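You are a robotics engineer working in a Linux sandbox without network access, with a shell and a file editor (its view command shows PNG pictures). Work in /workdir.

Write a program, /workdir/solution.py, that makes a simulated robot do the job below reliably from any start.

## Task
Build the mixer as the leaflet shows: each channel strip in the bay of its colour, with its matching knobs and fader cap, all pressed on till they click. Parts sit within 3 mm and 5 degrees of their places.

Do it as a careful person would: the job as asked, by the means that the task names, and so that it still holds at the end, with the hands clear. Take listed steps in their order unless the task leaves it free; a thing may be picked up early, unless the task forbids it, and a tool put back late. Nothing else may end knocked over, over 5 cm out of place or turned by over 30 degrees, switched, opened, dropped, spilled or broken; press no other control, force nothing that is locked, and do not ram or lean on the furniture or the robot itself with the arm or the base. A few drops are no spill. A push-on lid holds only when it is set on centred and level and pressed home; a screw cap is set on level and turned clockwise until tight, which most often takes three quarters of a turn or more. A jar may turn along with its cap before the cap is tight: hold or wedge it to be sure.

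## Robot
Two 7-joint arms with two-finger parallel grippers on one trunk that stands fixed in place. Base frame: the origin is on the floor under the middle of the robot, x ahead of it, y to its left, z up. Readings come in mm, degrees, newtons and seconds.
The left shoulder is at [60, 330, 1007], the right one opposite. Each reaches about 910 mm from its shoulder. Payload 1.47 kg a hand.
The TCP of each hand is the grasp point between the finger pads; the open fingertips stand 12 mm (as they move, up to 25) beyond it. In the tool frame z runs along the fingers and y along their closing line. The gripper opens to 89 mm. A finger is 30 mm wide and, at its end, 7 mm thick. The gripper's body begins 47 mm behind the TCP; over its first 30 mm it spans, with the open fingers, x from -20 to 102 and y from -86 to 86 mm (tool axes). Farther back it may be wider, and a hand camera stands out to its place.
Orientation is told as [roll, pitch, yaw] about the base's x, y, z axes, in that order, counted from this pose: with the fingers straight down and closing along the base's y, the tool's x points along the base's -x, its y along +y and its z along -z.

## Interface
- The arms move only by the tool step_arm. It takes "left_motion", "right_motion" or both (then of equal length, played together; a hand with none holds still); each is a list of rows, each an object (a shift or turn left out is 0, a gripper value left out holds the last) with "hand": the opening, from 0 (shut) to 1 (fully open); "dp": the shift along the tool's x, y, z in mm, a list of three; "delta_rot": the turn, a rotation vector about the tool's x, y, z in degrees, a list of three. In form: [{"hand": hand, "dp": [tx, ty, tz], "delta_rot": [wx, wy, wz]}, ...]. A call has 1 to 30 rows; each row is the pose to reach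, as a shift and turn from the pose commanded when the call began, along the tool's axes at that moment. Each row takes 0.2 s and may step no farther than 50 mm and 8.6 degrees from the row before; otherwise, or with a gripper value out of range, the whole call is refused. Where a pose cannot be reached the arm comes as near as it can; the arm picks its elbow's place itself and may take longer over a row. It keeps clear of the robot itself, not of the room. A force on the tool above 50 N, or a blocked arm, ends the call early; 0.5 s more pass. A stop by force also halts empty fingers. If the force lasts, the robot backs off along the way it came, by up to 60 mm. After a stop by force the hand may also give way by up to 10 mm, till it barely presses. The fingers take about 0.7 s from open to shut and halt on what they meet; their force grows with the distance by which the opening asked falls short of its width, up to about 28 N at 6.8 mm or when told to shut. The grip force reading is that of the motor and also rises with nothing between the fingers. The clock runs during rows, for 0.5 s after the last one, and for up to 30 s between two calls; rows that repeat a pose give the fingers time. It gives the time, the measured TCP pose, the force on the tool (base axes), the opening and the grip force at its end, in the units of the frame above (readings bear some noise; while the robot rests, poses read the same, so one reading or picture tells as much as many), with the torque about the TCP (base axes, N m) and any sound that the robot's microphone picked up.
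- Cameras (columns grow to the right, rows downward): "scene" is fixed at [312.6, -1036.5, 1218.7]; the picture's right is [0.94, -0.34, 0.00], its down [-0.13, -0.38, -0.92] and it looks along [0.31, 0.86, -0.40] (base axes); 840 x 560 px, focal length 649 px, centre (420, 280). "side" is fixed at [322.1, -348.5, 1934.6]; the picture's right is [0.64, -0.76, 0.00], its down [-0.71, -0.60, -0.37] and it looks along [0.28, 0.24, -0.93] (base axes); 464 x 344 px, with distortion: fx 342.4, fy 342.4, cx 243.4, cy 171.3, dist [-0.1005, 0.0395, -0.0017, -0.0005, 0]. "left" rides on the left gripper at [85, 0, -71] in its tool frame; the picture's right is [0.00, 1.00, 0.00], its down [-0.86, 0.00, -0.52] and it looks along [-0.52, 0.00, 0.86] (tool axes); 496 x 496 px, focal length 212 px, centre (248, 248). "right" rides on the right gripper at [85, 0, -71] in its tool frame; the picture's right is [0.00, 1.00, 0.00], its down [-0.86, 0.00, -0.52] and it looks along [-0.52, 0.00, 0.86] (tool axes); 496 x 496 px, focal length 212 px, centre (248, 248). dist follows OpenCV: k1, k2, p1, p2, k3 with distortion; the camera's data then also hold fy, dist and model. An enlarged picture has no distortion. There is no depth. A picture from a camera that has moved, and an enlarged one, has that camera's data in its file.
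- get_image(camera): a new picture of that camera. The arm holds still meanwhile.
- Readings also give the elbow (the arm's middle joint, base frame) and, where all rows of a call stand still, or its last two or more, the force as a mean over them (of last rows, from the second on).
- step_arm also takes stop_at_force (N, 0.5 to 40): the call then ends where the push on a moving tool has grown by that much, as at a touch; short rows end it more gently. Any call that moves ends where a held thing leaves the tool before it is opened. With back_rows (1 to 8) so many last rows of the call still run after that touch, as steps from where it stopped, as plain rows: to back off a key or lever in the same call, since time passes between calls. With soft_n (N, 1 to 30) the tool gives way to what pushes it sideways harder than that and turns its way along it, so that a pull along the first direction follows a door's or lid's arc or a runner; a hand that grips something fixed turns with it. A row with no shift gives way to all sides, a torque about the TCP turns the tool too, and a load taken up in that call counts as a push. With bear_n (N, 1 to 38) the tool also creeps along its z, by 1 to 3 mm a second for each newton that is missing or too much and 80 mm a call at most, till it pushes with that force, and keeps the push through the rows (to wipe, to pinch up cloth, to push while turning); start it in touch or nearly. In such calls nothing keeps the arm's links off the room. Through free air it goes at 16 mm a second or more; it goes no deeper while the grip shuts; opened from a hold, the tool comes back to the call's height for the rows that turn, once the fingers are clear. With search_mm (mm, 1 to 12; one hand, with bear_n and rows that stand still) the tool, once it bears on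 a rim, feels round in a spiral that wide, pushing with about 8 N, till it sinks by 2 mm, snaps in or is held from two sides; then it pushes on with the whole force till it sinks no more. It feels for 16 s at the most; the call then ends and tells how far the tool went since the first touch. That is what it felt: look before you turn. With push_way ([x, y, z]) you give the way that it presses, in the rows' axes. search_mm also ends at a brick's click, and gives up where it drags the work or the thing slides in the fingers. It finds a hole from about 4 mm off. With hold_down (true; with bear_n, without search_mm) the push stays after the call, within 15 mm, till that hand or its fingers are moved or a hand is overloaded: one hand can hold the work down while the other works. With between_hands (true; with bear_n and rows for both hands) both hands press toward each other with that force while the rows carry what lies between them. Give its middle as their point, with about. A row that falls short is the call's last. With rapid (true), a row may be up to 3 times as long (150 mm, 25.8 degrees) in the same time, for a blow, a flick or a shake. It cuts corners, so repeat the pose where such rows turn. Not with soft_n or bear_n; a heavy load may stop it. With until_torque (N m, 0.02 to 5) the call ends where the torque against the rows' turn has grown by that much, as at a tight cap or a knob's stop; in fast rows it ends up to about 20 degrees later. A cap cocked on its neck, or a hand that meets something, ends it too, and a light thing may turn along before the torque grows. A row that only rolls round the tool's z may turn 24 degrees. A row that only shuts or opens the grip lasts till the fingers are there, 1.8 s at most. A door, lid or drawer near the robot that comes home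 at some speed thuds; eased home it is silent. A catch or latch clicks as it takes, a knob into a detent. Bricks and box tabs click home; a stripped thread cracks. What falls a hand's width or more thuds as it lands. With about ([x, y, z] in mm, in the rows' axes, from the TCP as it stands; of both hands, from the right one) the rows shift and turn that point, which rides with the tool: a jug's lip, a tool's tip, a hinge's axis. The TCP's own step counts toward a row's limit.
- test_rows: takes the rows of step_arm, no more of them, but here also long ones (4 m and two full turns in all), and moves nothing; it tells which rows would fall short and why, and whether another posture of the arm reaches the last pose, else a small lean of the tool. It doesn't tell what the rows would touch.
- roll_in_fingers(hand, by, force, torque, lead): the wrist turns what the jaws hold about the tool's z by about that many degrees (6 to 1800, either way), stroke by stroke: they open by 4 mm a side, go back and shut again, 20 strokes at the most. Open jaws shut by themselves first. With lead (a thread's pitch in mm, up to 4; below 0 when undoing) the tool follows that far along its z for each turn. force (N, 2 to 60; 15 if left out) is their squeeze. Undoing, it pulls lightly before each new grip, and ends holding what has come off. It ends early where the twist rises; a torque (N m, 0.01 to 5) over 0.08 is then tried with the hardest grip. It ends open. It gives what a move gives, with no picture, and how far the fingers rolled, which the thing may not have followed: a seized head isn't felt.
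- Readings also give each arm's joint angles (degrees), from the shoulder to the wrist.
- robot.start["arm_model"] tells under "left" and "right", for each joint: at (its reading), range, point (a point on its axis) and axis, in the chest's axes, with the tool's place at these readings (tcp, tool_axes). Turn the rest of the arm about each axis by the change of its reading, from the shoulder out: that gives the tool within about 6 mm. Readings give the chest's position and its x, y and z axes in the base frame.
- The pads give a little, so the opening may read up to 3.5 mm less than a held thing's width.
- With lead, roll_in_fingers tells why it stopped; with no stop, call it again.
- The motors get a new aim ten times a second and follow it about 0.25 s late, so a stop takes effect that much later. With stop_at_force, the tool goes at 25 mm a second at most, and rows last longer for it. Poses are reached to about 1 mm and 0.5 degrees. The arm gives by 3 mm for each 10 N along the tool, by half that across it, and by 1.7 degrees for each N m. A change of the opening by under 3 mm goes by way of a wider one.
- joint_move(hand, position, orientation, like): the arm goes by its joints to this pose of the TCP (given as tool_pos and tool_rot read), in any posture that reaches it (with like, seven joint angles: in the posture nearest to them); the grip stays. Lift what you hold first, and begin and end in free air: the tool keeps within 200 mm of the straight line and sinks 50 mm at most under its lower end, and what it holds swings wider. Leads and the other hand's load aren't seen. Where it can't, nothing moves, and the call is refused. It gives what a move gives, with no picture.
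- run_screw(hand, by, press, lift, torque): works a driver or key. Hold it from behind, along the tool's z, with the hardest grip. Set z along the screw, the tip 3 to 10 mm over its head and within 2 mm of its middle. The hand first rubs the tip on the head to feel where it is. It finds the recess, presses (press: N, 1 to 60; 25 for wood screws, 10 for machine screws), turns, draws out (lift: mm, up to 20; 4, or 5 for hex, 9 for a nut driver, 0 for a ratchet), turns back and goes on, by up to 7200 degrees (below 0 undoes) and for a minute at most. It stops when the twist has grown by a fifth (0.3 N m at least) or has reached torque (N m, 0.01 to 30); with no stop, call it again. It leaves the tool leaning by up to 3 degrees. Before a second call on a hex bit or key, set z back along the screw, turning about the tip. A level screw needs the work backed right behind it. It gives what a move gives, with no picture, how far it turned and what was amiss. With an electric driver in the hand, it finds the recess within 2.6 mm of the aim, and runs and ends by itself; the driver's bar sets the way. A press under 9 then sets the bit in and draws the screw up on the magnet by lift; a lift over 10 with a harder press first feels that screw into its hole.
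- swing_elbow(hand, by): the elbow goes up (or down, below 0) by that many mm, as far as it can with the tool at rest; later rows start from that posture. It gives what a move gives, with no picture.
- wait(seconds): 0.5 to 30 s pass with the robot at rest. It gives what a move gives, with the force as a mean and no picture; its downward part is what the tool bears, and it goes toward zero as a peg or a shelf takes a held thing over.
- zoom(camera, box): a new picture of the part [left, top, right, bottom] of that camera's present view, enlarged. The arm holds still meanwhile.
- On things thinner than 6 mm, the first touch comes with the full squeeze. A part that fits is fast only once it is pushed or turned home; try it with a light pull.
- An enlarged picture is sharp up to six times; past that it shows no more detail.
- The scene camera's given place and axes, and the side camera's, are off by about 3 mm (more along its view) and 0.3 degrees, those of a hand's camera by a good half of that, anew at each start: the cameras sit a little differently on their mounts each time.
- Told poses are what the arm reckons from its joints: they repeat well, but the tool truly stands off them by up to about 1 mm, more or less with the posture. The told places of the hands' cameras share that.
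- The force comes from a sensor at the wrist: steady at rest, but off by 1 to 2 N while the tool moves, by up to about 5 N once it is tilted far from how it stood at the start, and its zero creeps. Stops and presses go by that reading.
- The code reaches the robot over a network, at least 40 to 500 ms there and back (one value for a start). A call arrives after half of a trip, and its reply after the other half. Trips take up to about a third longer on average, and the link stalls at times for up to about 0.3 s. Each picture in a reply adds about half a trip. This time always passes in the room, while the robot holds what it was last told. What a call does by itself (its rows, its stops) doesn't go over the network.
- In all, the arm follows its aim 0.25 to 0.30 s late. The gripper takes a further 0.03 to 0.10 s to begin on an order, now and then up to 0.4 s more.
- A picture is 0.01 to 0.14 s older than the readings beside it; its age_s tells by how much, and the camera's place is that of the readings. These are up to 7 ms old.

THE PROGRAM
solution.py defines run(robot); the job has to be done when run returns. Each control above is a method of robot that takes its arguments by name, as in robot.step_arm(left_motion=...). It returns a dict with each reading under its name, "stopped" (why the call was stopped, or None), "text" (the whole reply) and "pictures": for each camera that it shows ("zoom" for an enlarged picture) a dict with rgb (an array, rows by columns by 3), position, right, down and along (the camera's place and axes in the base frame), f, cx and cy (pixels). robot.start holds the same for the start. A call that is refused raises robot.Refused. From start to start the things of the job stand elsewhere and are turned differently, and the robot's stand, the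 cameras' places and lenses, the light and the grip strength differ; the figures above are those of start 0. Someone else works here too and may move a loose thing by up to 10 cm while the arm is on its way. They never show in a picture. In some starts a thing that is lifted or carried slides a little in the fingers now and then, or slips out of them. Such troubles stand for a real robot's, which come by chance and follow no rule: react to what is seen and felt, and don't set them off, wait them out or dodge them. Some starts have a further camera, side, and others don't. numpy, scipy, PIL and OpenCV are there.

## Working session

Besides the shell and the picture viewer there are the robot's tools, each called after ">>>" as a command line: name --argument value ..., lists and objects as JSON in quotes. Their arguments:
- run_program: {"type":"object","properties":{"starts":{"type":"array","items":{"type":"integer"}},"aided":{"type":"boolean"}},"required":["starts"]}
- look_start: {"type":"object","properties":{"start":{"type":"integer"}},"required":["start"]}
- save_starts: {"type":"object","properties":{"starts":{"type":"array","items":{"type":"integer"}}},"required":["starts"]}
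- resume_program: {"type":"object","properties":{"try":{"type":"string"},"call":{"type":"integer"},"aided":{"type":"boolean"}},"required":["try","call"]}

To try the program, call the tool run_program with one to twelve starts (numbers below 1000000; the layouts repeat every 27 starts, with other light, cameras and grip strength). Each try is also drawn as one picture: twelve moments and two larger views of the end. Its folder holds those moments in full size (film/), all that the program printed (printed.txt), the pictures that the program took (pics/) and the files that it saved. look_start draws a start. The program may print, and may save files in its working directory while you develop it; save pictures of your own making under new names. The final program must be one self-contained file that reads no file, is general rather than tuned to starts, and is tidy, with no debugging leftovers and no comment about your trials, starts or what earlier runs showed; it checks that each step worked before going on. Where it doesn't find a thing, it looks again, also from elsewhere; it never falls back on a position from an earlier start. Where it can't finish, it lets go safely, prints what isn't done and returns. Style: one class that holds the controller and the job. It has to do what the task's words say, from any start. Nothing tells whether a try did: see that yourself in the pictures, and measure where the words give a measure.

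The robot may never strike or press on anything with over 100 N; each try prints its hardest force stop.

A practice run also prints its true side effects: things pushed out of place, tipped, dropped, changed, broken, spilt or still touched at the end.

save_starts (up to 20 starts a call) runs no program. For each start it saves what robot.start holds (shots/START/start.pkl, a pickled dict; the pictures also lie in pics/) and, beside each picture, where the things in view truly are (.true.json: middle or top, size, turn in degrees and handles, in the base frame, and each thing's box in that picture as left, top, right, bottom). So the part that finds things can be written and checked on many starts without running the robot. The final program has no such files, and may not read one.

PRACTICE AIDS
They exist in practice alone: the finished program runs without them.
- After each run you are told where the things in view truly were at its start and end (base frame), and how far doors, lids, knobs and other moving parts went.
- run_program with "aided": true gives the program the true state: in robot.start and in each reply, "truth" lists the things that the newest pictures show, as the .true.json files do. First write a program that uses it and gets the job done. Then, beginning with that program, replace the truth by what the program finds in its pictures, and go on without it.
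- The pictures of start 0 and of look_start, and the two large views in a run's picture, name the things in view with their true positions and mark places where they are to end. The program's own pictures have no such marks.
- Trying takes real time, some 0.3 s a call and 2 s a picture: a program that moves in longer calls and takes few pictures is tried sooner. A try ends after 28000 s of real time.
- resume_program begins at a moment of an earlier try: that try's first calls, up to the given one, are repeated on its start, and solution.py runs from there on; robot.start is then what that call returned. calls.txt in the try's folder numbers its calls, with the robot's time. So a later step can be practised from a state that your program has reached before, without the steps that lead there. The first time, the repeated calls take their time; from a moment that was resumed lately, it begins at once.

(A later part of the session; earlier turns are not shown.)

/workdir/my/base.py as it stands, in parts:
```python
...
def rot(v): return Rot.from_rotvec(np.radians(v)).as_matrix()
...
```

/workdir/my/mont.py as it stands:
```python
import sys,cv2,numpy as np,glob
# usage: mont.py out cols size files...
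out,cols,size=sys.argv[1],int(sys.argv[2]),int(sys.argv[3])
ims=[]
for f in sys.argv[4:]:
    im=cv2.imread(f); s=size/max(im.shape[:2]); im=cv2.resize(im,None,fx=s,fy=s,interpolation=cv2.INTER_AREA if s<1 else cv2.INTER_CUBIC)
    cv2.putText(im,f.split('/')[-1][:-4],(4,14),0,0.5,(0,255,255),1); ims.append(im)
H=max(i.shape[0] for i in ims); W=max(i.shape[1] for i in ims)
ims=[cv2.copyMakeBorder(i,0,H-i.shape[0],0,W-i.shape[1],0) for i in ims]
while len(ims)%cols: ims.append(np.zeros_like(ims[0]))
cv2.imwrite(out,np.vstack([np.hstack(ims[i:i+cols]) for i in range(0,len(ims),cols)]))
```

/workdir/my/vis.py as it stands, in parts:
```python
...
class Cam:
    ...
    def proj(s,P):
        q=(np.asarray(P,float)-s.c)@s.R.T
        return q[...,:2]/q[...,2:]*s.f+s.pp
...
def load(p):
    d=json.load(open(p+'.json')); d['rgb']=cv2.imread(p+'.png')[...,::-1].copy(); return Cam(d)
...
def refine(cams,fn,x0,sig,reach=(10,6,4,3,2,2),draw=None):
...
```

```bash
cd /workdir; R=runs/007_start0; ls $R; grep -n -E "STOP|jmove|no way" $R/printed.txt | cut -c1-150; cat > my/t.py <<'E'
import sys; sys.path.insert(0,'my')
from vis import *; from base import *
L=pickle.load(open('runs/007_start0/log.pkl','rb'))
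ims=[]
for i,l in enumerate(L):
    p,R=l[2]
    print(i,l[0],l[1],p,R[:,2].round(2))
    if l[0] not in('cal','fing'):
        im=cv2.resize(l[3]['rgb'],(372,372),interpolation=cv2.INTER_AREA); cv2.putText(im,str(i),(4,20),0,.7,(255,255,0),2); ims.append(im)
while len(ims)%5: ims.append(0*ims[0])
cv2.imwrite('my/m.png',np.vstack([np.hstack(ims[i:i+5]) for i in range(0,len(ims),5)])[...,::-1])
E
python3 my/t.py
```

```text
calls.txt
film
film.png
log.pkl
pics
printed.txt
solution.py
1:jmove [ -5.  -3.  -0. 130.   7.  22. -12.] 0.10528511799709243
7:jmove [  3.  -0.  -0. 127.  -4.  23.   7.] 0.04336484874591517
13:jmove [-23.  13.   9. 128.  30.  11. -43.] 0.006708174044005328
14:jmove [   1.   20.    7.  134. -115.   59.  154.] 0.06902335869247087
15:jmove [ -45.   38.   -0.  110.   84.   76. -146.] 0.10593217624763122
16:37 STOP stopped (left hand): the force on the tool passed its limit at 53 N (the readings are from after the stop); the commanded pose is now the m
19:jmove [ 16.  35.  -5. 102. -65.  68. 132.] 0.0036396262029109727
20:40 STOP stopped (left hand): the force on the tool passed its limit at 63 N (the readings are from after the stop); the commanded pose is now the m
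23:jmove [ 16.   7.  -5. 134. -31.  11.  41.] 0.016199565844730823
24:43 STOP stopped (left hand): the force on the tool passed its limit at 68 N (the readings are from after the stop); the commanded pose is now the m
27:jmove [ -48.   13.   67.  148. -149.   44.  154.] 0.011168125977518154
28:46 STOP stopped (left hand): the force on the tool passed its limit at 51 N (the readings are from after the stop); the commanded pose is now the m
31:jmove [ -14.   27.   -3.  117.   78.   69. -140.] 0.15252843555117154
32:49 STOP stopped (left hand): the force on the tool passed its limit at 56 N (the readings are from after the stop); the commanded pose is now the m
35:jmove [ 38.  24.  -1. 113. -66.  63. 130.] 0.13873385857570739
36:52 STOP stopped (left hand): the arm was blocked (hand on something outside); the commanded pose is now the measured one
39:jmove [ -8. -26.  -3. 145.   8.  31. -16.] 0.013972999645206107
41:jmove [ 34.  25. -12. 108. -21.  11.  34.] 0.025195774515606416
44:jmove [  51.   25.  -21.  115. -122.   29.  149.] 0.018657069809543503
47:jmove [  -9.   27.   26.  111.  102.   24. -133.] 0.1353278126968717
50:jmove [ 52.  32. -20.  99. -59.  35. 102.] 0.0017677726249351413
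53:jmove [-23.  12.  20. 141.  34.  -3. -39.] 0.07879720162333682
56:jmove [ -14.   19.  -19.  144.  117.   68. -161.] 0.07836281109490659
59:jmove [ 20.  33.   7. 119. -82.  78. 151.] 0.0010261451075089139
60:74 STOP stopped (right hand): the force on the tool passed its limit at 50 N (the readings are from after the stop); the commanded pose is now the 
63:jmove [ -1.   3.  -6. 145.  83.   4. -89.] 0.1141931798048761
66:jmove [ -47.   59.    6.   69.   42.  106. -142.] 0.02776247797108751
69:jmove [ -4.  84. -20.   9.   1. 141. 158.] 144.30343506583324
70:it found no way there; nothing moved
71:jmove [30. 19. -2. 93.  1. 68. 28.] 0.14108257672917543
73:jmove [   5.   36.  -13.  112.   95.  108. -147.] 0.0012132366006584797
0 cal right [ 604.6 -379.8  985.4] [ 0.52  0.   -0.86]
1 cal right [ 577.5 -306.4  933.3] [ 0.49 -0.59 -0.64]
2 cal right [ 656.8 -389.9  957.8] [ 0.22 -0.13 -0.97]
3 cal right [ 657.5 -370.2  956.9] [ 0.23  0.13 -0.96]
4 cal right [ 577.4 -453.5  934.2] [ 0.49  0.59 -0.65]
5 cal left [625.  300.1 985.5] [ 0.51 -0.   -0.86]
6 cal left [597.1 373.8 933.3] [ 0.49 -0.58 -0.65]
7 cal left [676.9 290.2 957.6] [ 0.23 -0.13 -0.96]
8 cal left [676.8 309.4 958. ] [ 0.23  0.13 -0.97]
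9 cal left [598.1 225.9 933.2] [ 0.49  0.59 -0.64]
10 ystrip left [615.9 479.1 885.8] [ 0.52 -0.   -0.86]
11 ystrip left [592.  414.4 841.6] [ 0.64  0.69 -0.35]
12 ystrip left [473.8 454.3 788.9] [ 0.06 -0.79 -0.61]
13 ystrip left [447.4 462.3 769.1] [-0.53  0.19 -0.83]
14 rstrip left [454.9 457.6 764.8] [-0.38  0.27 -0.88]
15 rstrip left [463.3 456.4 767.7] [ 0.04  0.66 -0.75]
16 rstrip left [459.6 302.9 778. ] [-0.17 -0.69 -0.7 ]
17 rstrip left [464.4 270.4 777.2] [ 0.03  0.72 -0.69]
18 frame right [685.5 -58.8 919.8] [ 0.61  0.11 -0.79]
19 frame right [635.3 -49.6 884.5] [ 0.91  0.   -0.42]
20 frame right [ 675.2 -120.5  892.3] [ 0.55  0.66 -0.5 ]
21 frame right [664.7 -24.3 907.4] [ 0.72 -0.26 -0.64]
22 cap right [ 575.8 -399.1  839.4] [ 0.52 -0.   -0.86]
23 cap right [ 530.2 -436.7  822.9] [ 0.86  0.4  -0.31]
24 cap right [ 442.3 -378.6  787.5] [-0.3  -0.72 -0.63]
25 knob right [ 499.1 -445.   833.5] [ 0.51  0.   -0.86]
26 knob right [ 534.8 -532.6  819.9] [ 0.    0.94 -0.34]
27 fing left [560.  125.3 948.9] [-0.   -0.98  0.17]
28 fing left [560.  125.3 948.9] [-0.   -0.98  0.17]
29 fing left [560.  125.3 948.9] [-0.   -0.98  0.17]
30 fing left [560.  125.3 948.9] [-0.   -0.98  0.17]
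31 fing left [560.  125.3 948.9] [-0.   -0.98  0.17]
32 fing left [560.  125.3 948.9] [-0.   -0.98  0.17]
33 fing left [560.  125.3 948.9] [-0.   -0.98  0.17]
34 fing left [560.  125.3 948.9] [-0.   -0.98  0.17]
```

View /workdir/my/m.png

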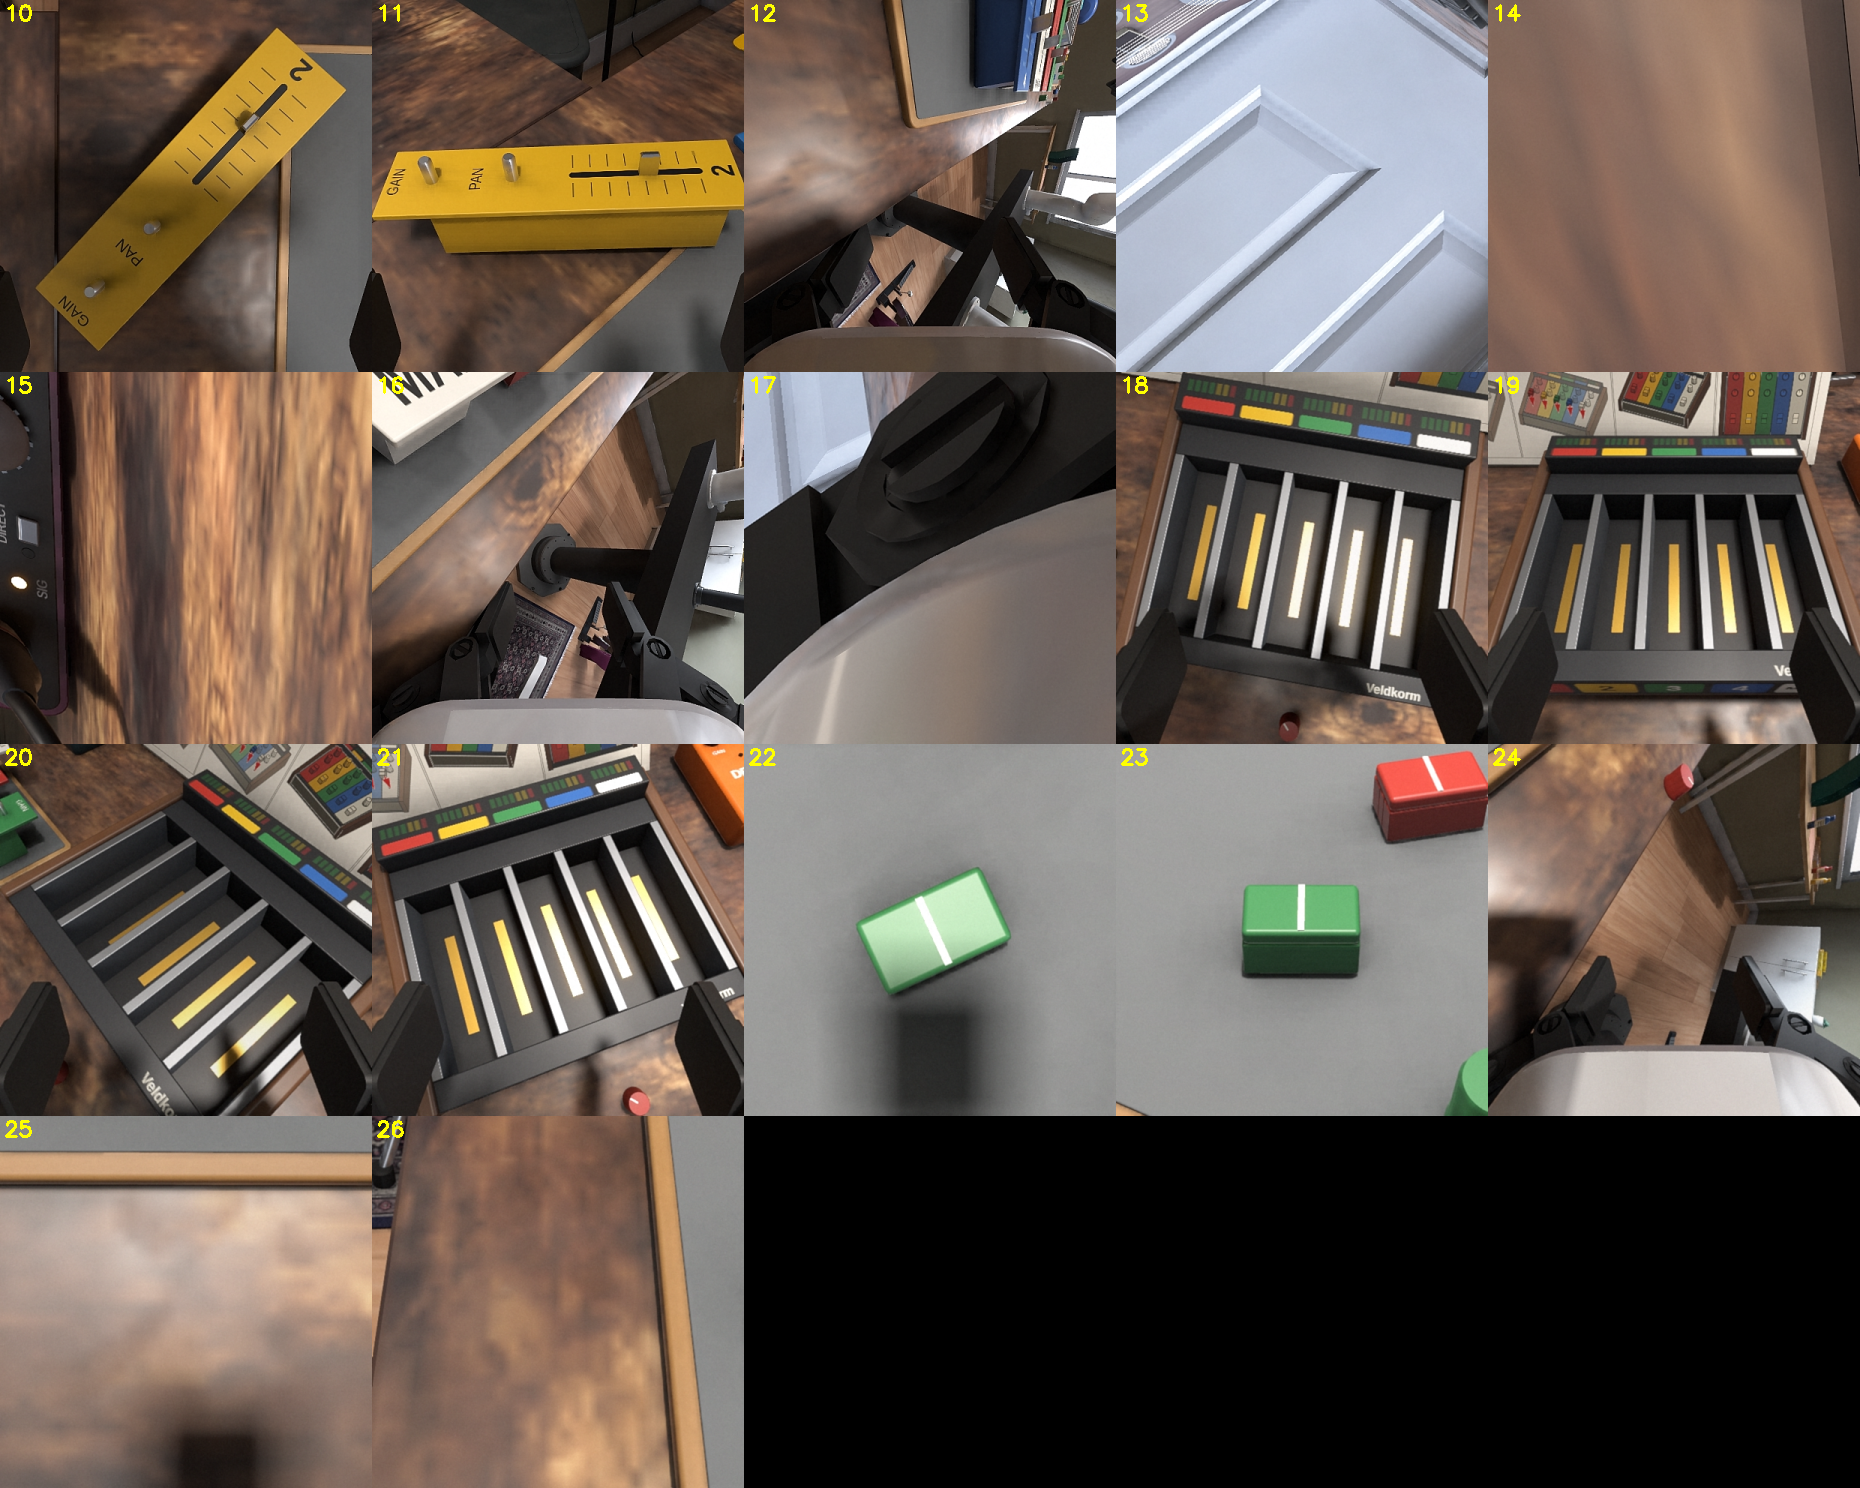

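```bash
cd /workdir
cat > my/cal.py <<'E'
import sys; sys.path.insert(0,'my')
from vis import *; from base import *
from scipy.optimize import least_squares
import itertools,time
np.set_printoptions(suppress=True,precision=2,linewidth=150)
def calibrate(pics):
    cams=[Cam(p) for p in pics]
    sift=cv2.SIFT_create(1500,contrastThreshold=0.015)
    F=[]
    for c in cams:
        m=np.zeros((496,496),np.uint8); m[:275]=255; m[:385,180:316]=255
        k,d=sift.detectAndCompute(cv2.cvtColor(c.rgb,cv2.COLOR_RGB2GRAY),m); F.append((np.array([p.pt for p in k])-0.25,d))
    M=[]
    for i,j in itertools.combinations(range(len(cams)),2):
        mm=[a for a,b in cv2.BFMatcher().knnMatch(F[i][1],F[j][1],2) if a.distance<.75*b.distance]
        M.append((cams[i],cams[j],F[i][0][[a.queryIdx for a in mm]],F[j][0][[a.trainIdx for a in mm]]))
    def geo(x):
        out=[]
        for a,b,ua,ub in M:
            rr=[];cc=[]
            for c,u in((a,ua),(b,ub)):
                r=np.c_[(u-c.pp)/c.f,np.ones(len(u))]@rot(x[3:]).T@c.R; rr.append(r/np.linalg.norm(r,axis=1)[:,None]); cc.append(c.c+x[:3]@c.R)
            n=np.cross(*rr); s=np.linalg.norm(n,axis=1); n/=s[:,None]; d=cc[1]-cc[0]
            ta=(np.cross(d,rr[1])*n).sum(1)/s
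            out.append(np.c_[n@d/np.maximum(np.abs(ta),100)*a.f,cc[0]+ta[:,None]*rr[0],s])
        return np.vstack(out)
    g=geo(np.zeros(6)); ok=(np.abs(g[:,0])<6)&(g[:,3]>650)&(g[:,3]<900)&(g[:,4]>.15)
    z=np.median(g[ok,3]); flat=ok&(np.abs(g[:,3]-z)<4)
    r=least_squares(lambda x:np.r_[geo(x)[ok,0],x/[4,4,4,.3,.3,.3]],np.zeros(6),loss='cauchy',f_scale=.4)
    g=geo(r.x); good=ok&(np.abs(g[:,0])<.7)
    h,e=np.histogram(g[good,3],np.arange(740,780)); z=e[np.argmax(np.convolve(h,[1,1,1],'same'))]+.5
    f=good&(np.abs(g[:,3]-z)<3)
    pl=np.linalg.lstsq(np.c_[g[f,1:3]-g[f,1:3].mean(0),np.ones(f.sum())],g[f,3],rcond=None)[0]
    print(ok.sum(),good.sum(),'x',r.x,'sd',np.sqrt(np.diag(np.linalg.inv(r.jac.T@r.jac)))*.3,'res',np.median(np.abs(g[ok,0])),'z',np.median(g[f,3]),f.sum(),pl[:2]*100)
    return r.x
def fix(pic,x):
    c=Cam(pic); c.c=c.c+x[:3]@c.R; c.R=rot(x[3:]).T@c.R; return c
if __name__=='__main__':
    L=pickle.load(open('runs/007_start0/log.pkl','rb')); X={}
    for h in('right','left'):
        pics=[l[3] for l in L if l[0]=='cal' and l[1]==h]
        t=time.time(); X[h]=calibrate(pics); print(time.time()-t)
        calibrate(pics[:4]); calibrate(pics[1:])
    pickle.dump(X,open('my/cal0.pkl','wb'))
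    ims=[]
    for l in L[27:]:
        if l[-1] in(60.0,24.8): continue
        c=fix(l[3],X['left']); p,R=l[5]
        # rectify on the plane through the near face of the fingers
        a=np.arange(-100,100,.4); zz=np.arange(-130,40,.4)
        A,Z=np.meshgrid(a,zz); P=p+A[...,None]*[-1,0,0]+Z[...,None]*R[:,2]+[0,15 if abs(R[0,1])>.5 else l[-1]/2+5,0]
        im=cv2.remap(c.rgb,c.proj(P).astype(np.float32),None,cv2.INTER_CUBIC); im=(255*(im/255.)**.6).astype(np.uint8)
        for k in range(0,500,25): im[::5,k]=(255,255,0) if k!=250 else (255,0,0)
        for k in range(0,425,25): im[k,::5]=(255,255,0) if k!=325 else (255,0,0)
        ims.append(im)
    cv2.imwrite('my/m.png',np.vstack([np.hstack(ims[:3]),np.hstack(ims[3:6])])[...,::-1])
E
python3 my/cal.py
```

```text
1070 971 x [-0.24  1.07 -3.75 -0.06  0.12 -0.08] sd [0.15 0.18 0.69 0.03 0.02 0.04] res 0.1388729949574501 z 761.3818357333414 700 [ 0.06 -0.22]
0.5555143356323242
778 712 x [-0.3   1.03 -3.93 -0.07  0.13 -0.07] sd [0.2  0.24 0.78 0.04 0.03 0.06] res 0.13756182968249256 z 761.4568035893028 503 [ 0.06 -0.3 ]
443 406 x [-0.27  0.8  -0.24 -0.13  0.13 -0.09] sd [0.19 0.25 1.23 0.04 0.03 0.06] res 0.1252786255980641 z 761.3454429202574 272 [-0.02 -0.29]
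962 908 x [-1.11 -1.17  5.    0.09  0.14 -0.16] sd [0.13 0.14 0.78 0.02 0.02 0.04] res 0.12579587019408994 z 759.6506072690148 621 [ 0.16 -0.24]
0.4848024845123291
653 625 x [-1.19 -1.57  4.84  0.05  0.15 -0.14] sd [0.19 0.2  0.89 0.03 0.03 0.06] res 0.11173810924683741 z 759.6306922965748 425 [ 0.04 -0.2 ]
430 403 x [-1.01 -1.25 -0.29  0.08  0.13 -0.14] sd [0.16 0.18 1.26 0.03 0.02 0.05] res 0.11483605643956085 z 759.7436871168316 282 [ 0.2 -0.2]
```

View /workdir/my/m.png

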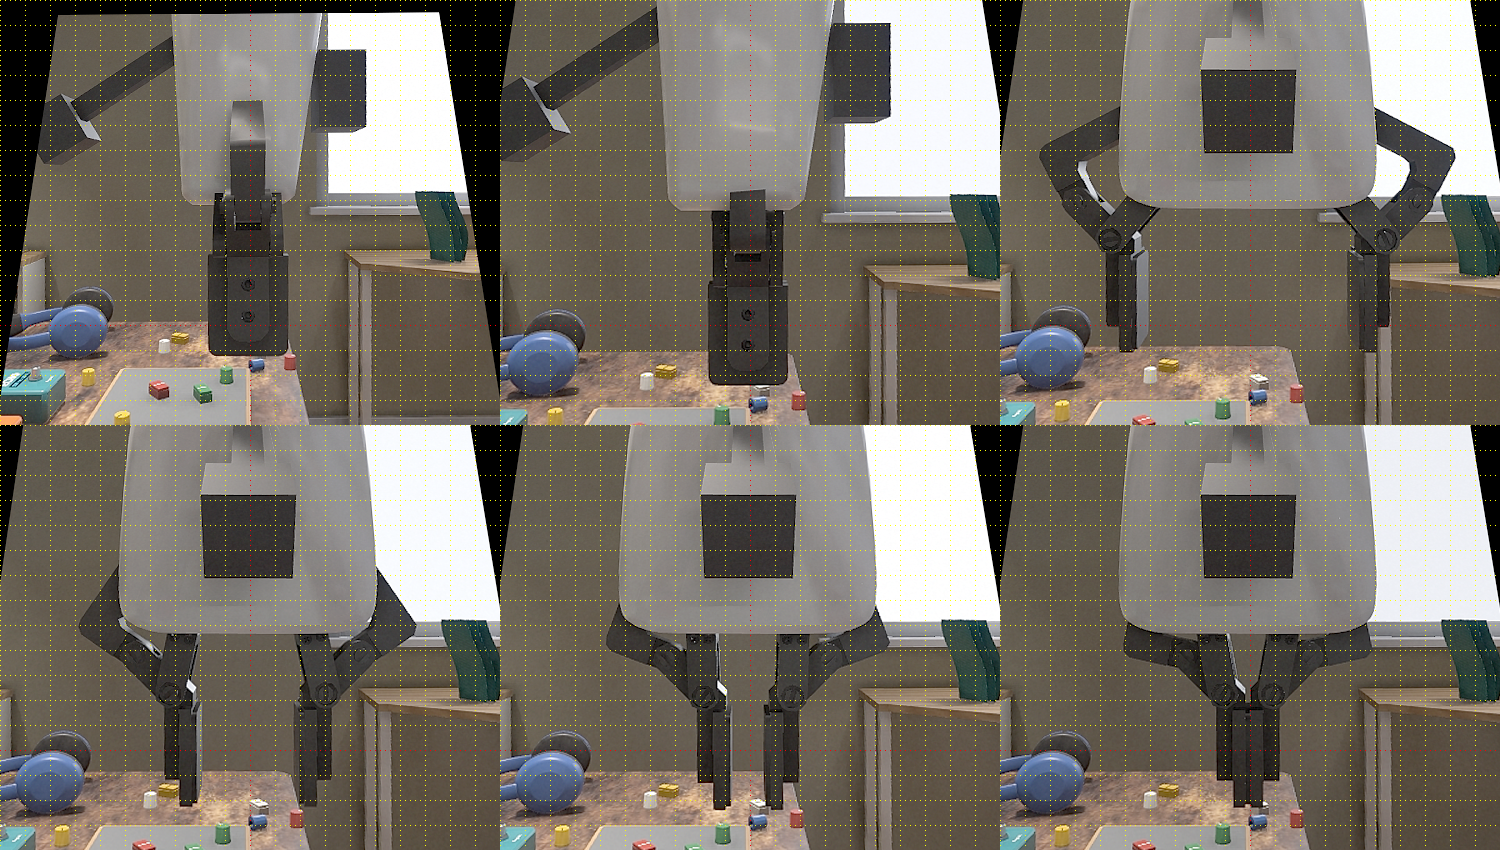

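```bash
cd /workdir
cat > my/t.py <<'E'
import sys; sys.path.insert(0,'my')
from cal import *
L=pickle.load(open('runs/007_start0/log.pkl','rb')); X=pickle.load(open('my/cal0.pkl','rb'))
def ld(p,h):
    d=json.load(open(p+'.json')); d['rgb']=cv2.imread(p+'.png')[...,::-1].copy(); return d
P='runs/005_start0/pics/'
pics=[l[3] for l in L if l[0]=='cal' and l[1]=='right']+[ld(P+'008_right',0),ld(P+'013_right',0),ld(P+'026_right',0)]
X['right']=calibrate(pics)
pics=[l[3] for l in L if l[0]=='cal' and l[1]=='left']+[ld(P+'010_left',0),ld(P+'000_left',0)]
X['left']=calibrate(pics)
pickle.dump(X,open('my/cal0.pkl','wb'))
C=[fix(L[i][3],X['right']) for i in(18,19,20,21)]+[fix(ld(P+n,0),X['right']) for n in('014_zoom','017_zoom')]
names='x y z yaw pitch divw half labx0 labx1 labw labz bridge_front bridge_z bridge_rear front deckrear'.split()
def frame(x,k):
    E=[]
    for i in range(-2,3):
        y=i*x[4]
        for s in(-1,1):
            E.append(seg([-x[6],y+s*(x[4]-x[5])/2,0],[x[6],y+s*(x[4]-x[5])/2,0],10))
            E.append(seg([x[7],y+s*x[9]/2,x[10]],[x[8],y+s*x[9]/2,x[10]],2,.35))
        for u in(x[7],x[8]): E.append(seg([u,y-14,x[10]],[u,y+14,x[10]],4))
        for u in(-x[6],x[6]): E.append(seg([u,y-14,0],[u,y+14,0],3)); E.append(seg([u,y+x[4]/2-1,0],[u,y+x[4]/2+1,0],1,.5))
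    E.append(seg([x[11],-100,x[12]],[x[11],100,x[12]]))
    E.append(seg([x[13],-100,x[12]],[x[13],100,x[12]]))
    E.append(seg([x[14],-100,0],[x[14],100,0]))
    E.append(seg([x[11],-100,0],[x[11],100,0]))
    return tf(np.vstack(E),Rz(x[3]),x[:3])
x,sd,r=refine(C,frame,[733,-52,801,0,41.4,6,64,92,100,37,19,88,19,115,-84],[3]*15,reach=(10,8,6,4,3,2,2,2),draw='my/m.png')
print(dict(zip(names,x.round(2).tolist())),sd,r)
im=cv2.imread('my/m.png'); cv2.imwrite('my/m.png',np.hstack([im[:,744:1488],im[:,744*4:744*5]]))
E
python3 my/t.py
```

```text
2120 1925 x [ 0.48  1.29 -2.71 -0.03  0.01 -0.06] sd [0.09 0.11 0.2  0.02 0.01 0.02] res 0.16135151796354882 z 761.5505246533239 1378 [ 0.06 -0.13]
1568 1461 x [-1.2  -1.36  5.57  0.05  0.16 -0.11] sd [0.1  0.1  0.28 0.01 0.01 0.02] res 0.13660998654924505 z 759.5394771160468 983 [ 0.17 -0.25]
{'x': 732.32, 'y': -52.25, 'z': 802.22, 'yaw': 0.05, 'pitch': 41.97, 'divw': 6.6, 'half': 65.76, 'labx0': 91.84, 'labx1': 101.47, 'labw': 37.46, 'labz': 19.02, 'bridge_front': 90.31, 'bridge_z': 18.28, 'bridge_rear': 119.52, 'front': -83.75} [0.06 0.03 0.11 0.02 0.03 0.06 0.06 0.14 0.15 0.14 0.16 0.12 0.17 0.18 0.1 ] [0.24 0.26 0.3  0.26 0.25 0.63]
```

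View /workdir/my/m.png

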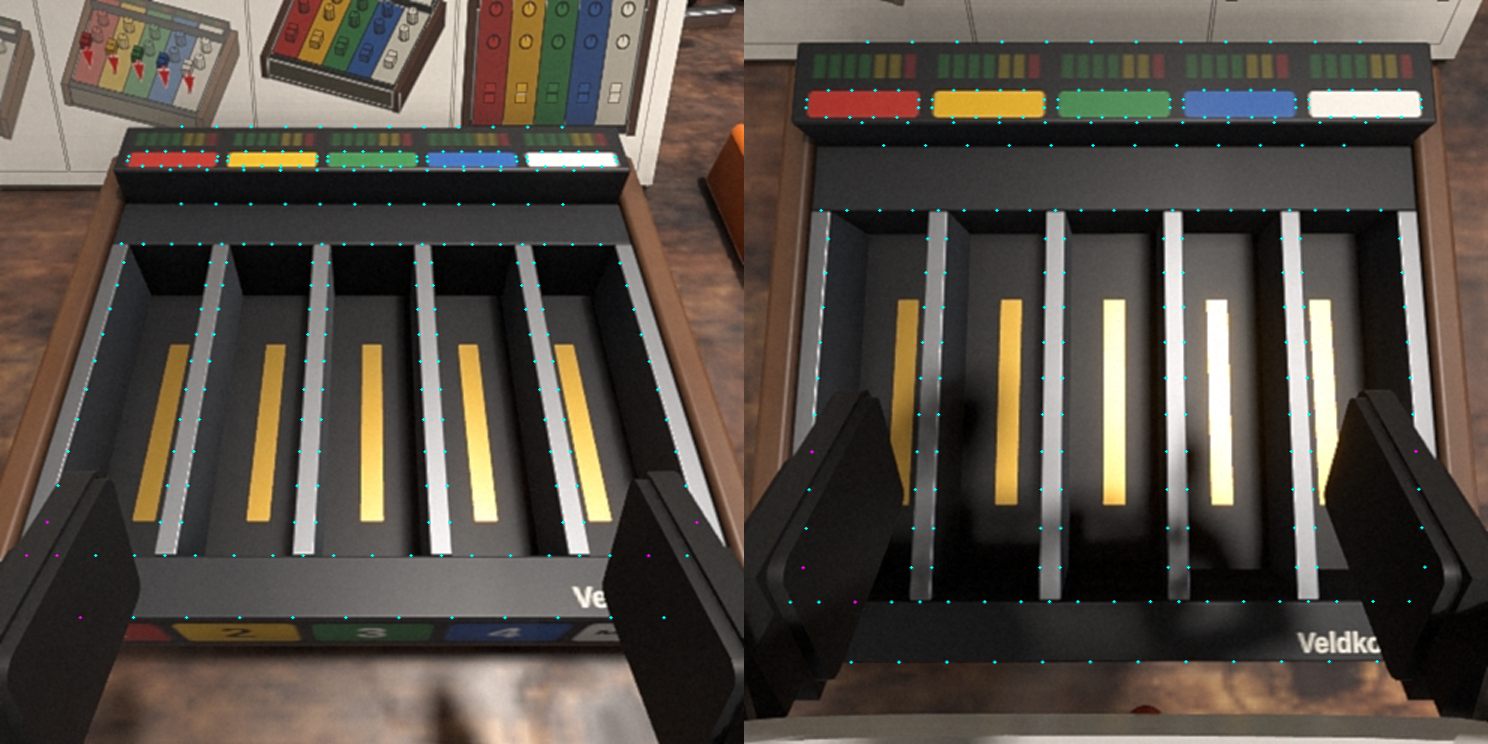

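```bash
cd /workdir
cat > my/t.py <<'E'
import sys; sys.path.insert(0,'my')
from cal import *
L=pickle.load(open('runs/007_start0/log.pkl','rb')); X=pickle.load(open('my/cal0.pkl','rb'))
def ld(p):
    d=json.load(open(p+'.json')); d['rgb']=cv2.imread(p+'.png')[...,::-1].copy(); return fix(d,X['left'])
P='runs/005_start0/pics/'
C=[ld(P+'020_zoom'),ld(P+'023_zoom'),ld('runs/004_start0/pics/006_zoom')]
def plate(W=41,Ln=160): return [seg([-Ln/2,-W/2,0],[Ln/2,-W/2,0],30),seg([-Ln/2,W/2,0],[Ln/2,W/2,0],30),seg([Ln/2,-20,0],[Ln/2,20,0]),seg([-Ln/2,-20,0],[-Ln/2,20,0])]
x,sd,r=refine(C[:2],lambda x,k:tf(np.vstack(plate(x[4])),Rz(x[3]),x[:3]),[629,207,804,-1,41],[5,5,5,3,1],reach=(14,10,6,4,3,2,2));print(x,sd,r)
Rr=Rz(x[3]); pr=x[:3]
s=ld(P+'021_zoom')
loc=lambda c,uv,h=0:((c.hit(uv,pr[2]+h)-pr)@Rr).round(2)
print('slot',loc(s,(756-496,507-496)),loc(s,(743-496,957-496)),'w',loc(s,(741-496,600-496)),loc(s,(768-496,600-496)))
print('ticks',[loc(s,(u-496,v-496)) for u,v in[(657,517),(719,518),(793,521),(855,522),(644,941),(706,942),(843,946)]])
print('lever base',loc(s,(737-496,743-496)),loc(s,(736-496,806-496)),loc(s,(761-496,743-496)))
for h in(12,13,14): print(h,'lever top',loc(s,(758-496,769-496),h),loc(s,(773-496,823-496),h),loc(s,(753-496,763-496),h),loc(s,(776-496,828-496),h),'shaft',loc(C[1],(1282-992,644-496),h),loc(C[1],(1273-992,947-496),h),loc(C[1],(1273-992+18,947-496),h))
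Y=[fix(L[i][3],X['left']) for i in(10,11)]
k=496/372
a=np.array([(277,28),(346,91),(99,350),(36,288)])*k
print(Y[0].hit(a,800))
def pose(x): return Rz(x[3])@rot([x[4],x[5],0])
x,sd,r=refine(Y,lambda x,k:tf(np.vstack(plate()),pose(x),x[:3]),[652,479,800,137,0,4],[5,5,5,3,5,5],reach=(20,14,10,6,4,3,2,2),draw='my/m.png');print(x,sd,r)
Ry=pose(x); py=x[:3]
def onplane(c,uv,ax,val):
    o=(c.c-py)@Ry; d=c.ray(uv)@Ry; return (o+d*(val-o[ax])/d[ax]).round(2)
print((Y[1].c-py)@Ry)
im=cv2.resize(Y[1].rgb,None,fx=3,fy=3,interpolation=cv2.INTER_CUBIC)[480:1080]
c=C[2]; im2=cv2.resize(c.rgb,None,fx=3,fy=3,interpolation=cv2.INTER_CUBIC)[400:620]
cv2.imwrite('my/m.png',np.vstack([im,im2])[...,::-1])
pickle.dump((Rr,pr,Ry,py,Y,C),open('my/t.pkl','wb'))
E
python3 my/t.py
```

```text
[629.91 207.09 804.21  -1.32  41.21] [0.06 0.05 0.12 0.05 0.06] [0.26 0.21]
slot [-4.96 -0.24  0.  ] [-64.53  -0.43   0.  ] w [-17.34   1.35   0.  ] [-17.22  -2.23   0.  ]
ticks [array([-6.71, 12.83,  0.  ]), array([-6.58,  4.61,  0.  ]), array([-6.65, -5.21,  0.  ]), array([ -6.52, -13.43,   0.  ]), array([-62.83,  12.74,   0.  ]), array([-62.7 ,   4.53,   0.  ]), array([-62.66, -13.62,   0.  ])]
lever base [-36.27   1.27   0.  ] [-44.6    1.14   0.  ] [-36.17  -1.91   0.  ]
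12 lever top [-36.79   0.86  12.  ] [-43.36  -1.2   12.  ] [-36.07   1.5   12.  ] [-43.97  -1.59  12.  ] shaft [58.46 -0.41 12.  ] [21.06 -0.49 12.  ] [21.14 -2.71 12.  ]
13 lever top [-36.55   1.06  13.  ] [-43.08  -0.98  13.  ] [-35.84   1.7   13.  ] [-43.68  -1.37  13.  ] shaft [58.1 -0.2 13. ] [20.93 -0.27 13.  ] [21.01 -2.48 13.  ]
14 lever top [-36.31   1.27  14.  ] [-42.81  -0.76  14.  ] [-35.61   1.9   14.  ] [-43.4   -1.15  14.  ] shaft [57.73  0.02 14.  ] [20.8  -0.06 14.  ] [20.87 -2.25 14.  ]
[[725.1  439.02 800.  ]
 [697.12 407.96 800.  ]
 [581.03 517.67 800.  ]
 [608.5  545.82 800.  ]]
[651.73 479.39 799.83 137.05   3.69   3.29] [0.08 0.07 0.07 0.06 0.17 0.12] [0.09 0.1 ]
[ -7.49 129.99 133.78]
```

View /workdir/my/m.png

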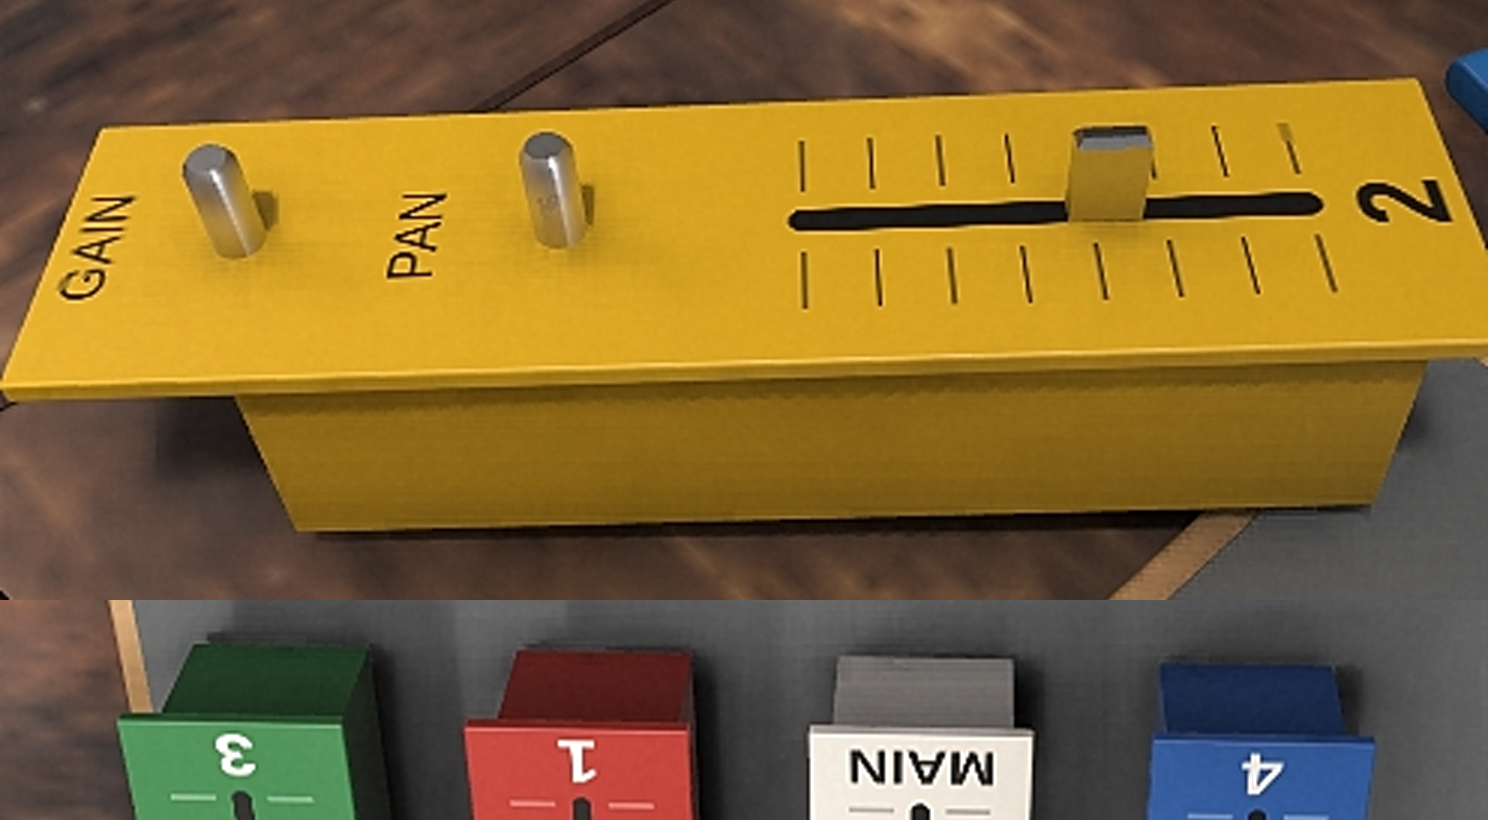

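```bash
cd /workdir; cat > my/t2.py <<'E'
import sys; sys.path.insert(0,'my')
from cal import *
Rr,pr,Ry,py,Y,C=pickle.load(open('my/t.pkl','rb'))
def on(c,uv,R,p,ax,val):
    o=(c.c-p)@R; d=c.ray(uv)@R; return (o+d*(val-o[ax])/d[ax]).round(1)
u=lambda a,b:((a+.5)/3-.5,(b+480+.5)/3-.5)
for w in(16,17,17.5): print(w,[on(Y[1],u(*q),Ry,py,1,w) for q in[(297,531),(1372,505),(236,397),(1426,360)]])
print('plate',[on(Y[1],u(*q),Ry,py,1,20.5) for q in[(700,366),(700,383)]])
print('shaft tops',[on(Y[1],u(*q),Ry,py,1,0) for q in[(208,158),(546,146),(1113,133)]], 'bases',[on(Y[1],u(*q),Ry,py,2,0) for q in[(240,257),(560,248),(1066,222),(1143,219)]])
u=lambda a,b:((a+.5)/3-.5,(b-600+400+.5)/3-.5)
for x in(-73,-74,-75): print(x,[on(C[2],u(*q),Rr,pr,0,x) for q in[(519,651),(692,654),(500,719),(693,722)]])
L=pickle.load(open('runs/007_start0/log.pkl','rb')); X=pickle.load(open('my/cal0.pkl','rb'))
K=[fix(L[i][3],X['right']) for i in(22,23)]
def cap(x,k):
    a,b=x[4]/2,x[5]/2
    E=[seg([-a,-b,0],[a,-b,0]),seg([-a,b,0],[a,b,0]),seg([a,-b,0],[a,b,0]),seg([-a,-b,0],[-a,b,0]),seg([x[7],-b,0],[x[7],b,0],5),seg([-x[7],-b,0],[-x[7],b,0],5)]
    if k==1: E=[E[2],seg([-a,-b,-x[6]],[-a,b,-x[6]])]+E[4:]+[E[0],E[1]]
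    return tf(np.vstack(E),Rz(x[3]),x[:3])
def cap(x,k):
    a,b=x[4]/2,x[5]/2
    E=[seg([-a,-b,-.5],[a,-b,-.5]),seg([-a,b,-.5],[a,b,-.5]),seg([a,-b,-.5],[a,b,-.5]),seg([-a,-b,-.5],[-a,b,-.5]),seg([x[7],-b,0],[x[7],b,0],5),seg([-x[7],-b,0],[-x[7],b,0],5)]
    if k==1: E[1]=seg([-a,b,-x[6]],[a,b,-x[6]])
    return tf(np.vstack(E),Rz(x[3]),x[:3])
print(refine(K,cap,[611,-399,782,115,24,14,13,.7],[3]*8,reach=(12,8,6,4,3,2,2),draw='my/m.png'))
E
python3 my/t2.py
```

```text
16 [array([ 57.9,  16. , -35.2]), array([-73.2,  16. , -35.6]), array([57.9, 16. , -8.4]), array([-72.8,  16. ,  -8.1])]
17 [array([ 57.3,  17. , -33.7]), array([-72.6,  17. , -34.1]), array([57.3, 17. , -7.1]), array([-72.2,  17. ,  -6.8])]
17.5 [array([ 57. ,  17.5, -32.9]), array([-72.3,  17.5, -33.3]), array([57. , 17.5, -6.5]), array([-72. ,  17.5,  -6.2])]
plate [array([ 5.2, 20.5,  0.1]), array([ 5.4, 20.5, -2.7])]
shaft tops [array([58.3,  0. , 13.2]), array([21.3,  0. , 13.2]), array([-39.3,   0. ,  12.1])] bases [array([58. ,  2.4,  0. ]), array([21.4,  2.7,  0. ]), array([-35.3,   1.3,   0. ]), array([-43.8,   1.2,   0. ])]
-73 [array([-73. , -17.2, -33. ]), array([-73. ,  16.5, -33.3]), array([-73. , -17. , -11.1]), array([-73. ,  19.1, -11.5])]
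-74 [array([-74. , -16.9, -31.6]), array([-74. ,  16.7, -31.9]), array([-74. , -16.7,  -9.7]), array([-74. ,  19.3, -10.2])]
-75 [array([-75. , -16.6, -30.2]), array([-75. ,  16.9, -30.5]), array([-75. , -16.4,  -8.4]), array([-75. ,  19.5,  -8.9])]
(array([ 610.74, -400.91,  782.27,  114.87,   22.92,   13.07,   15.49,   -0.13]), array([0.03, 0.03, 0.08, 0.19, 0.05, 0.06, 0.13, 0.1 ]), array([0.07, 0.75]))
```

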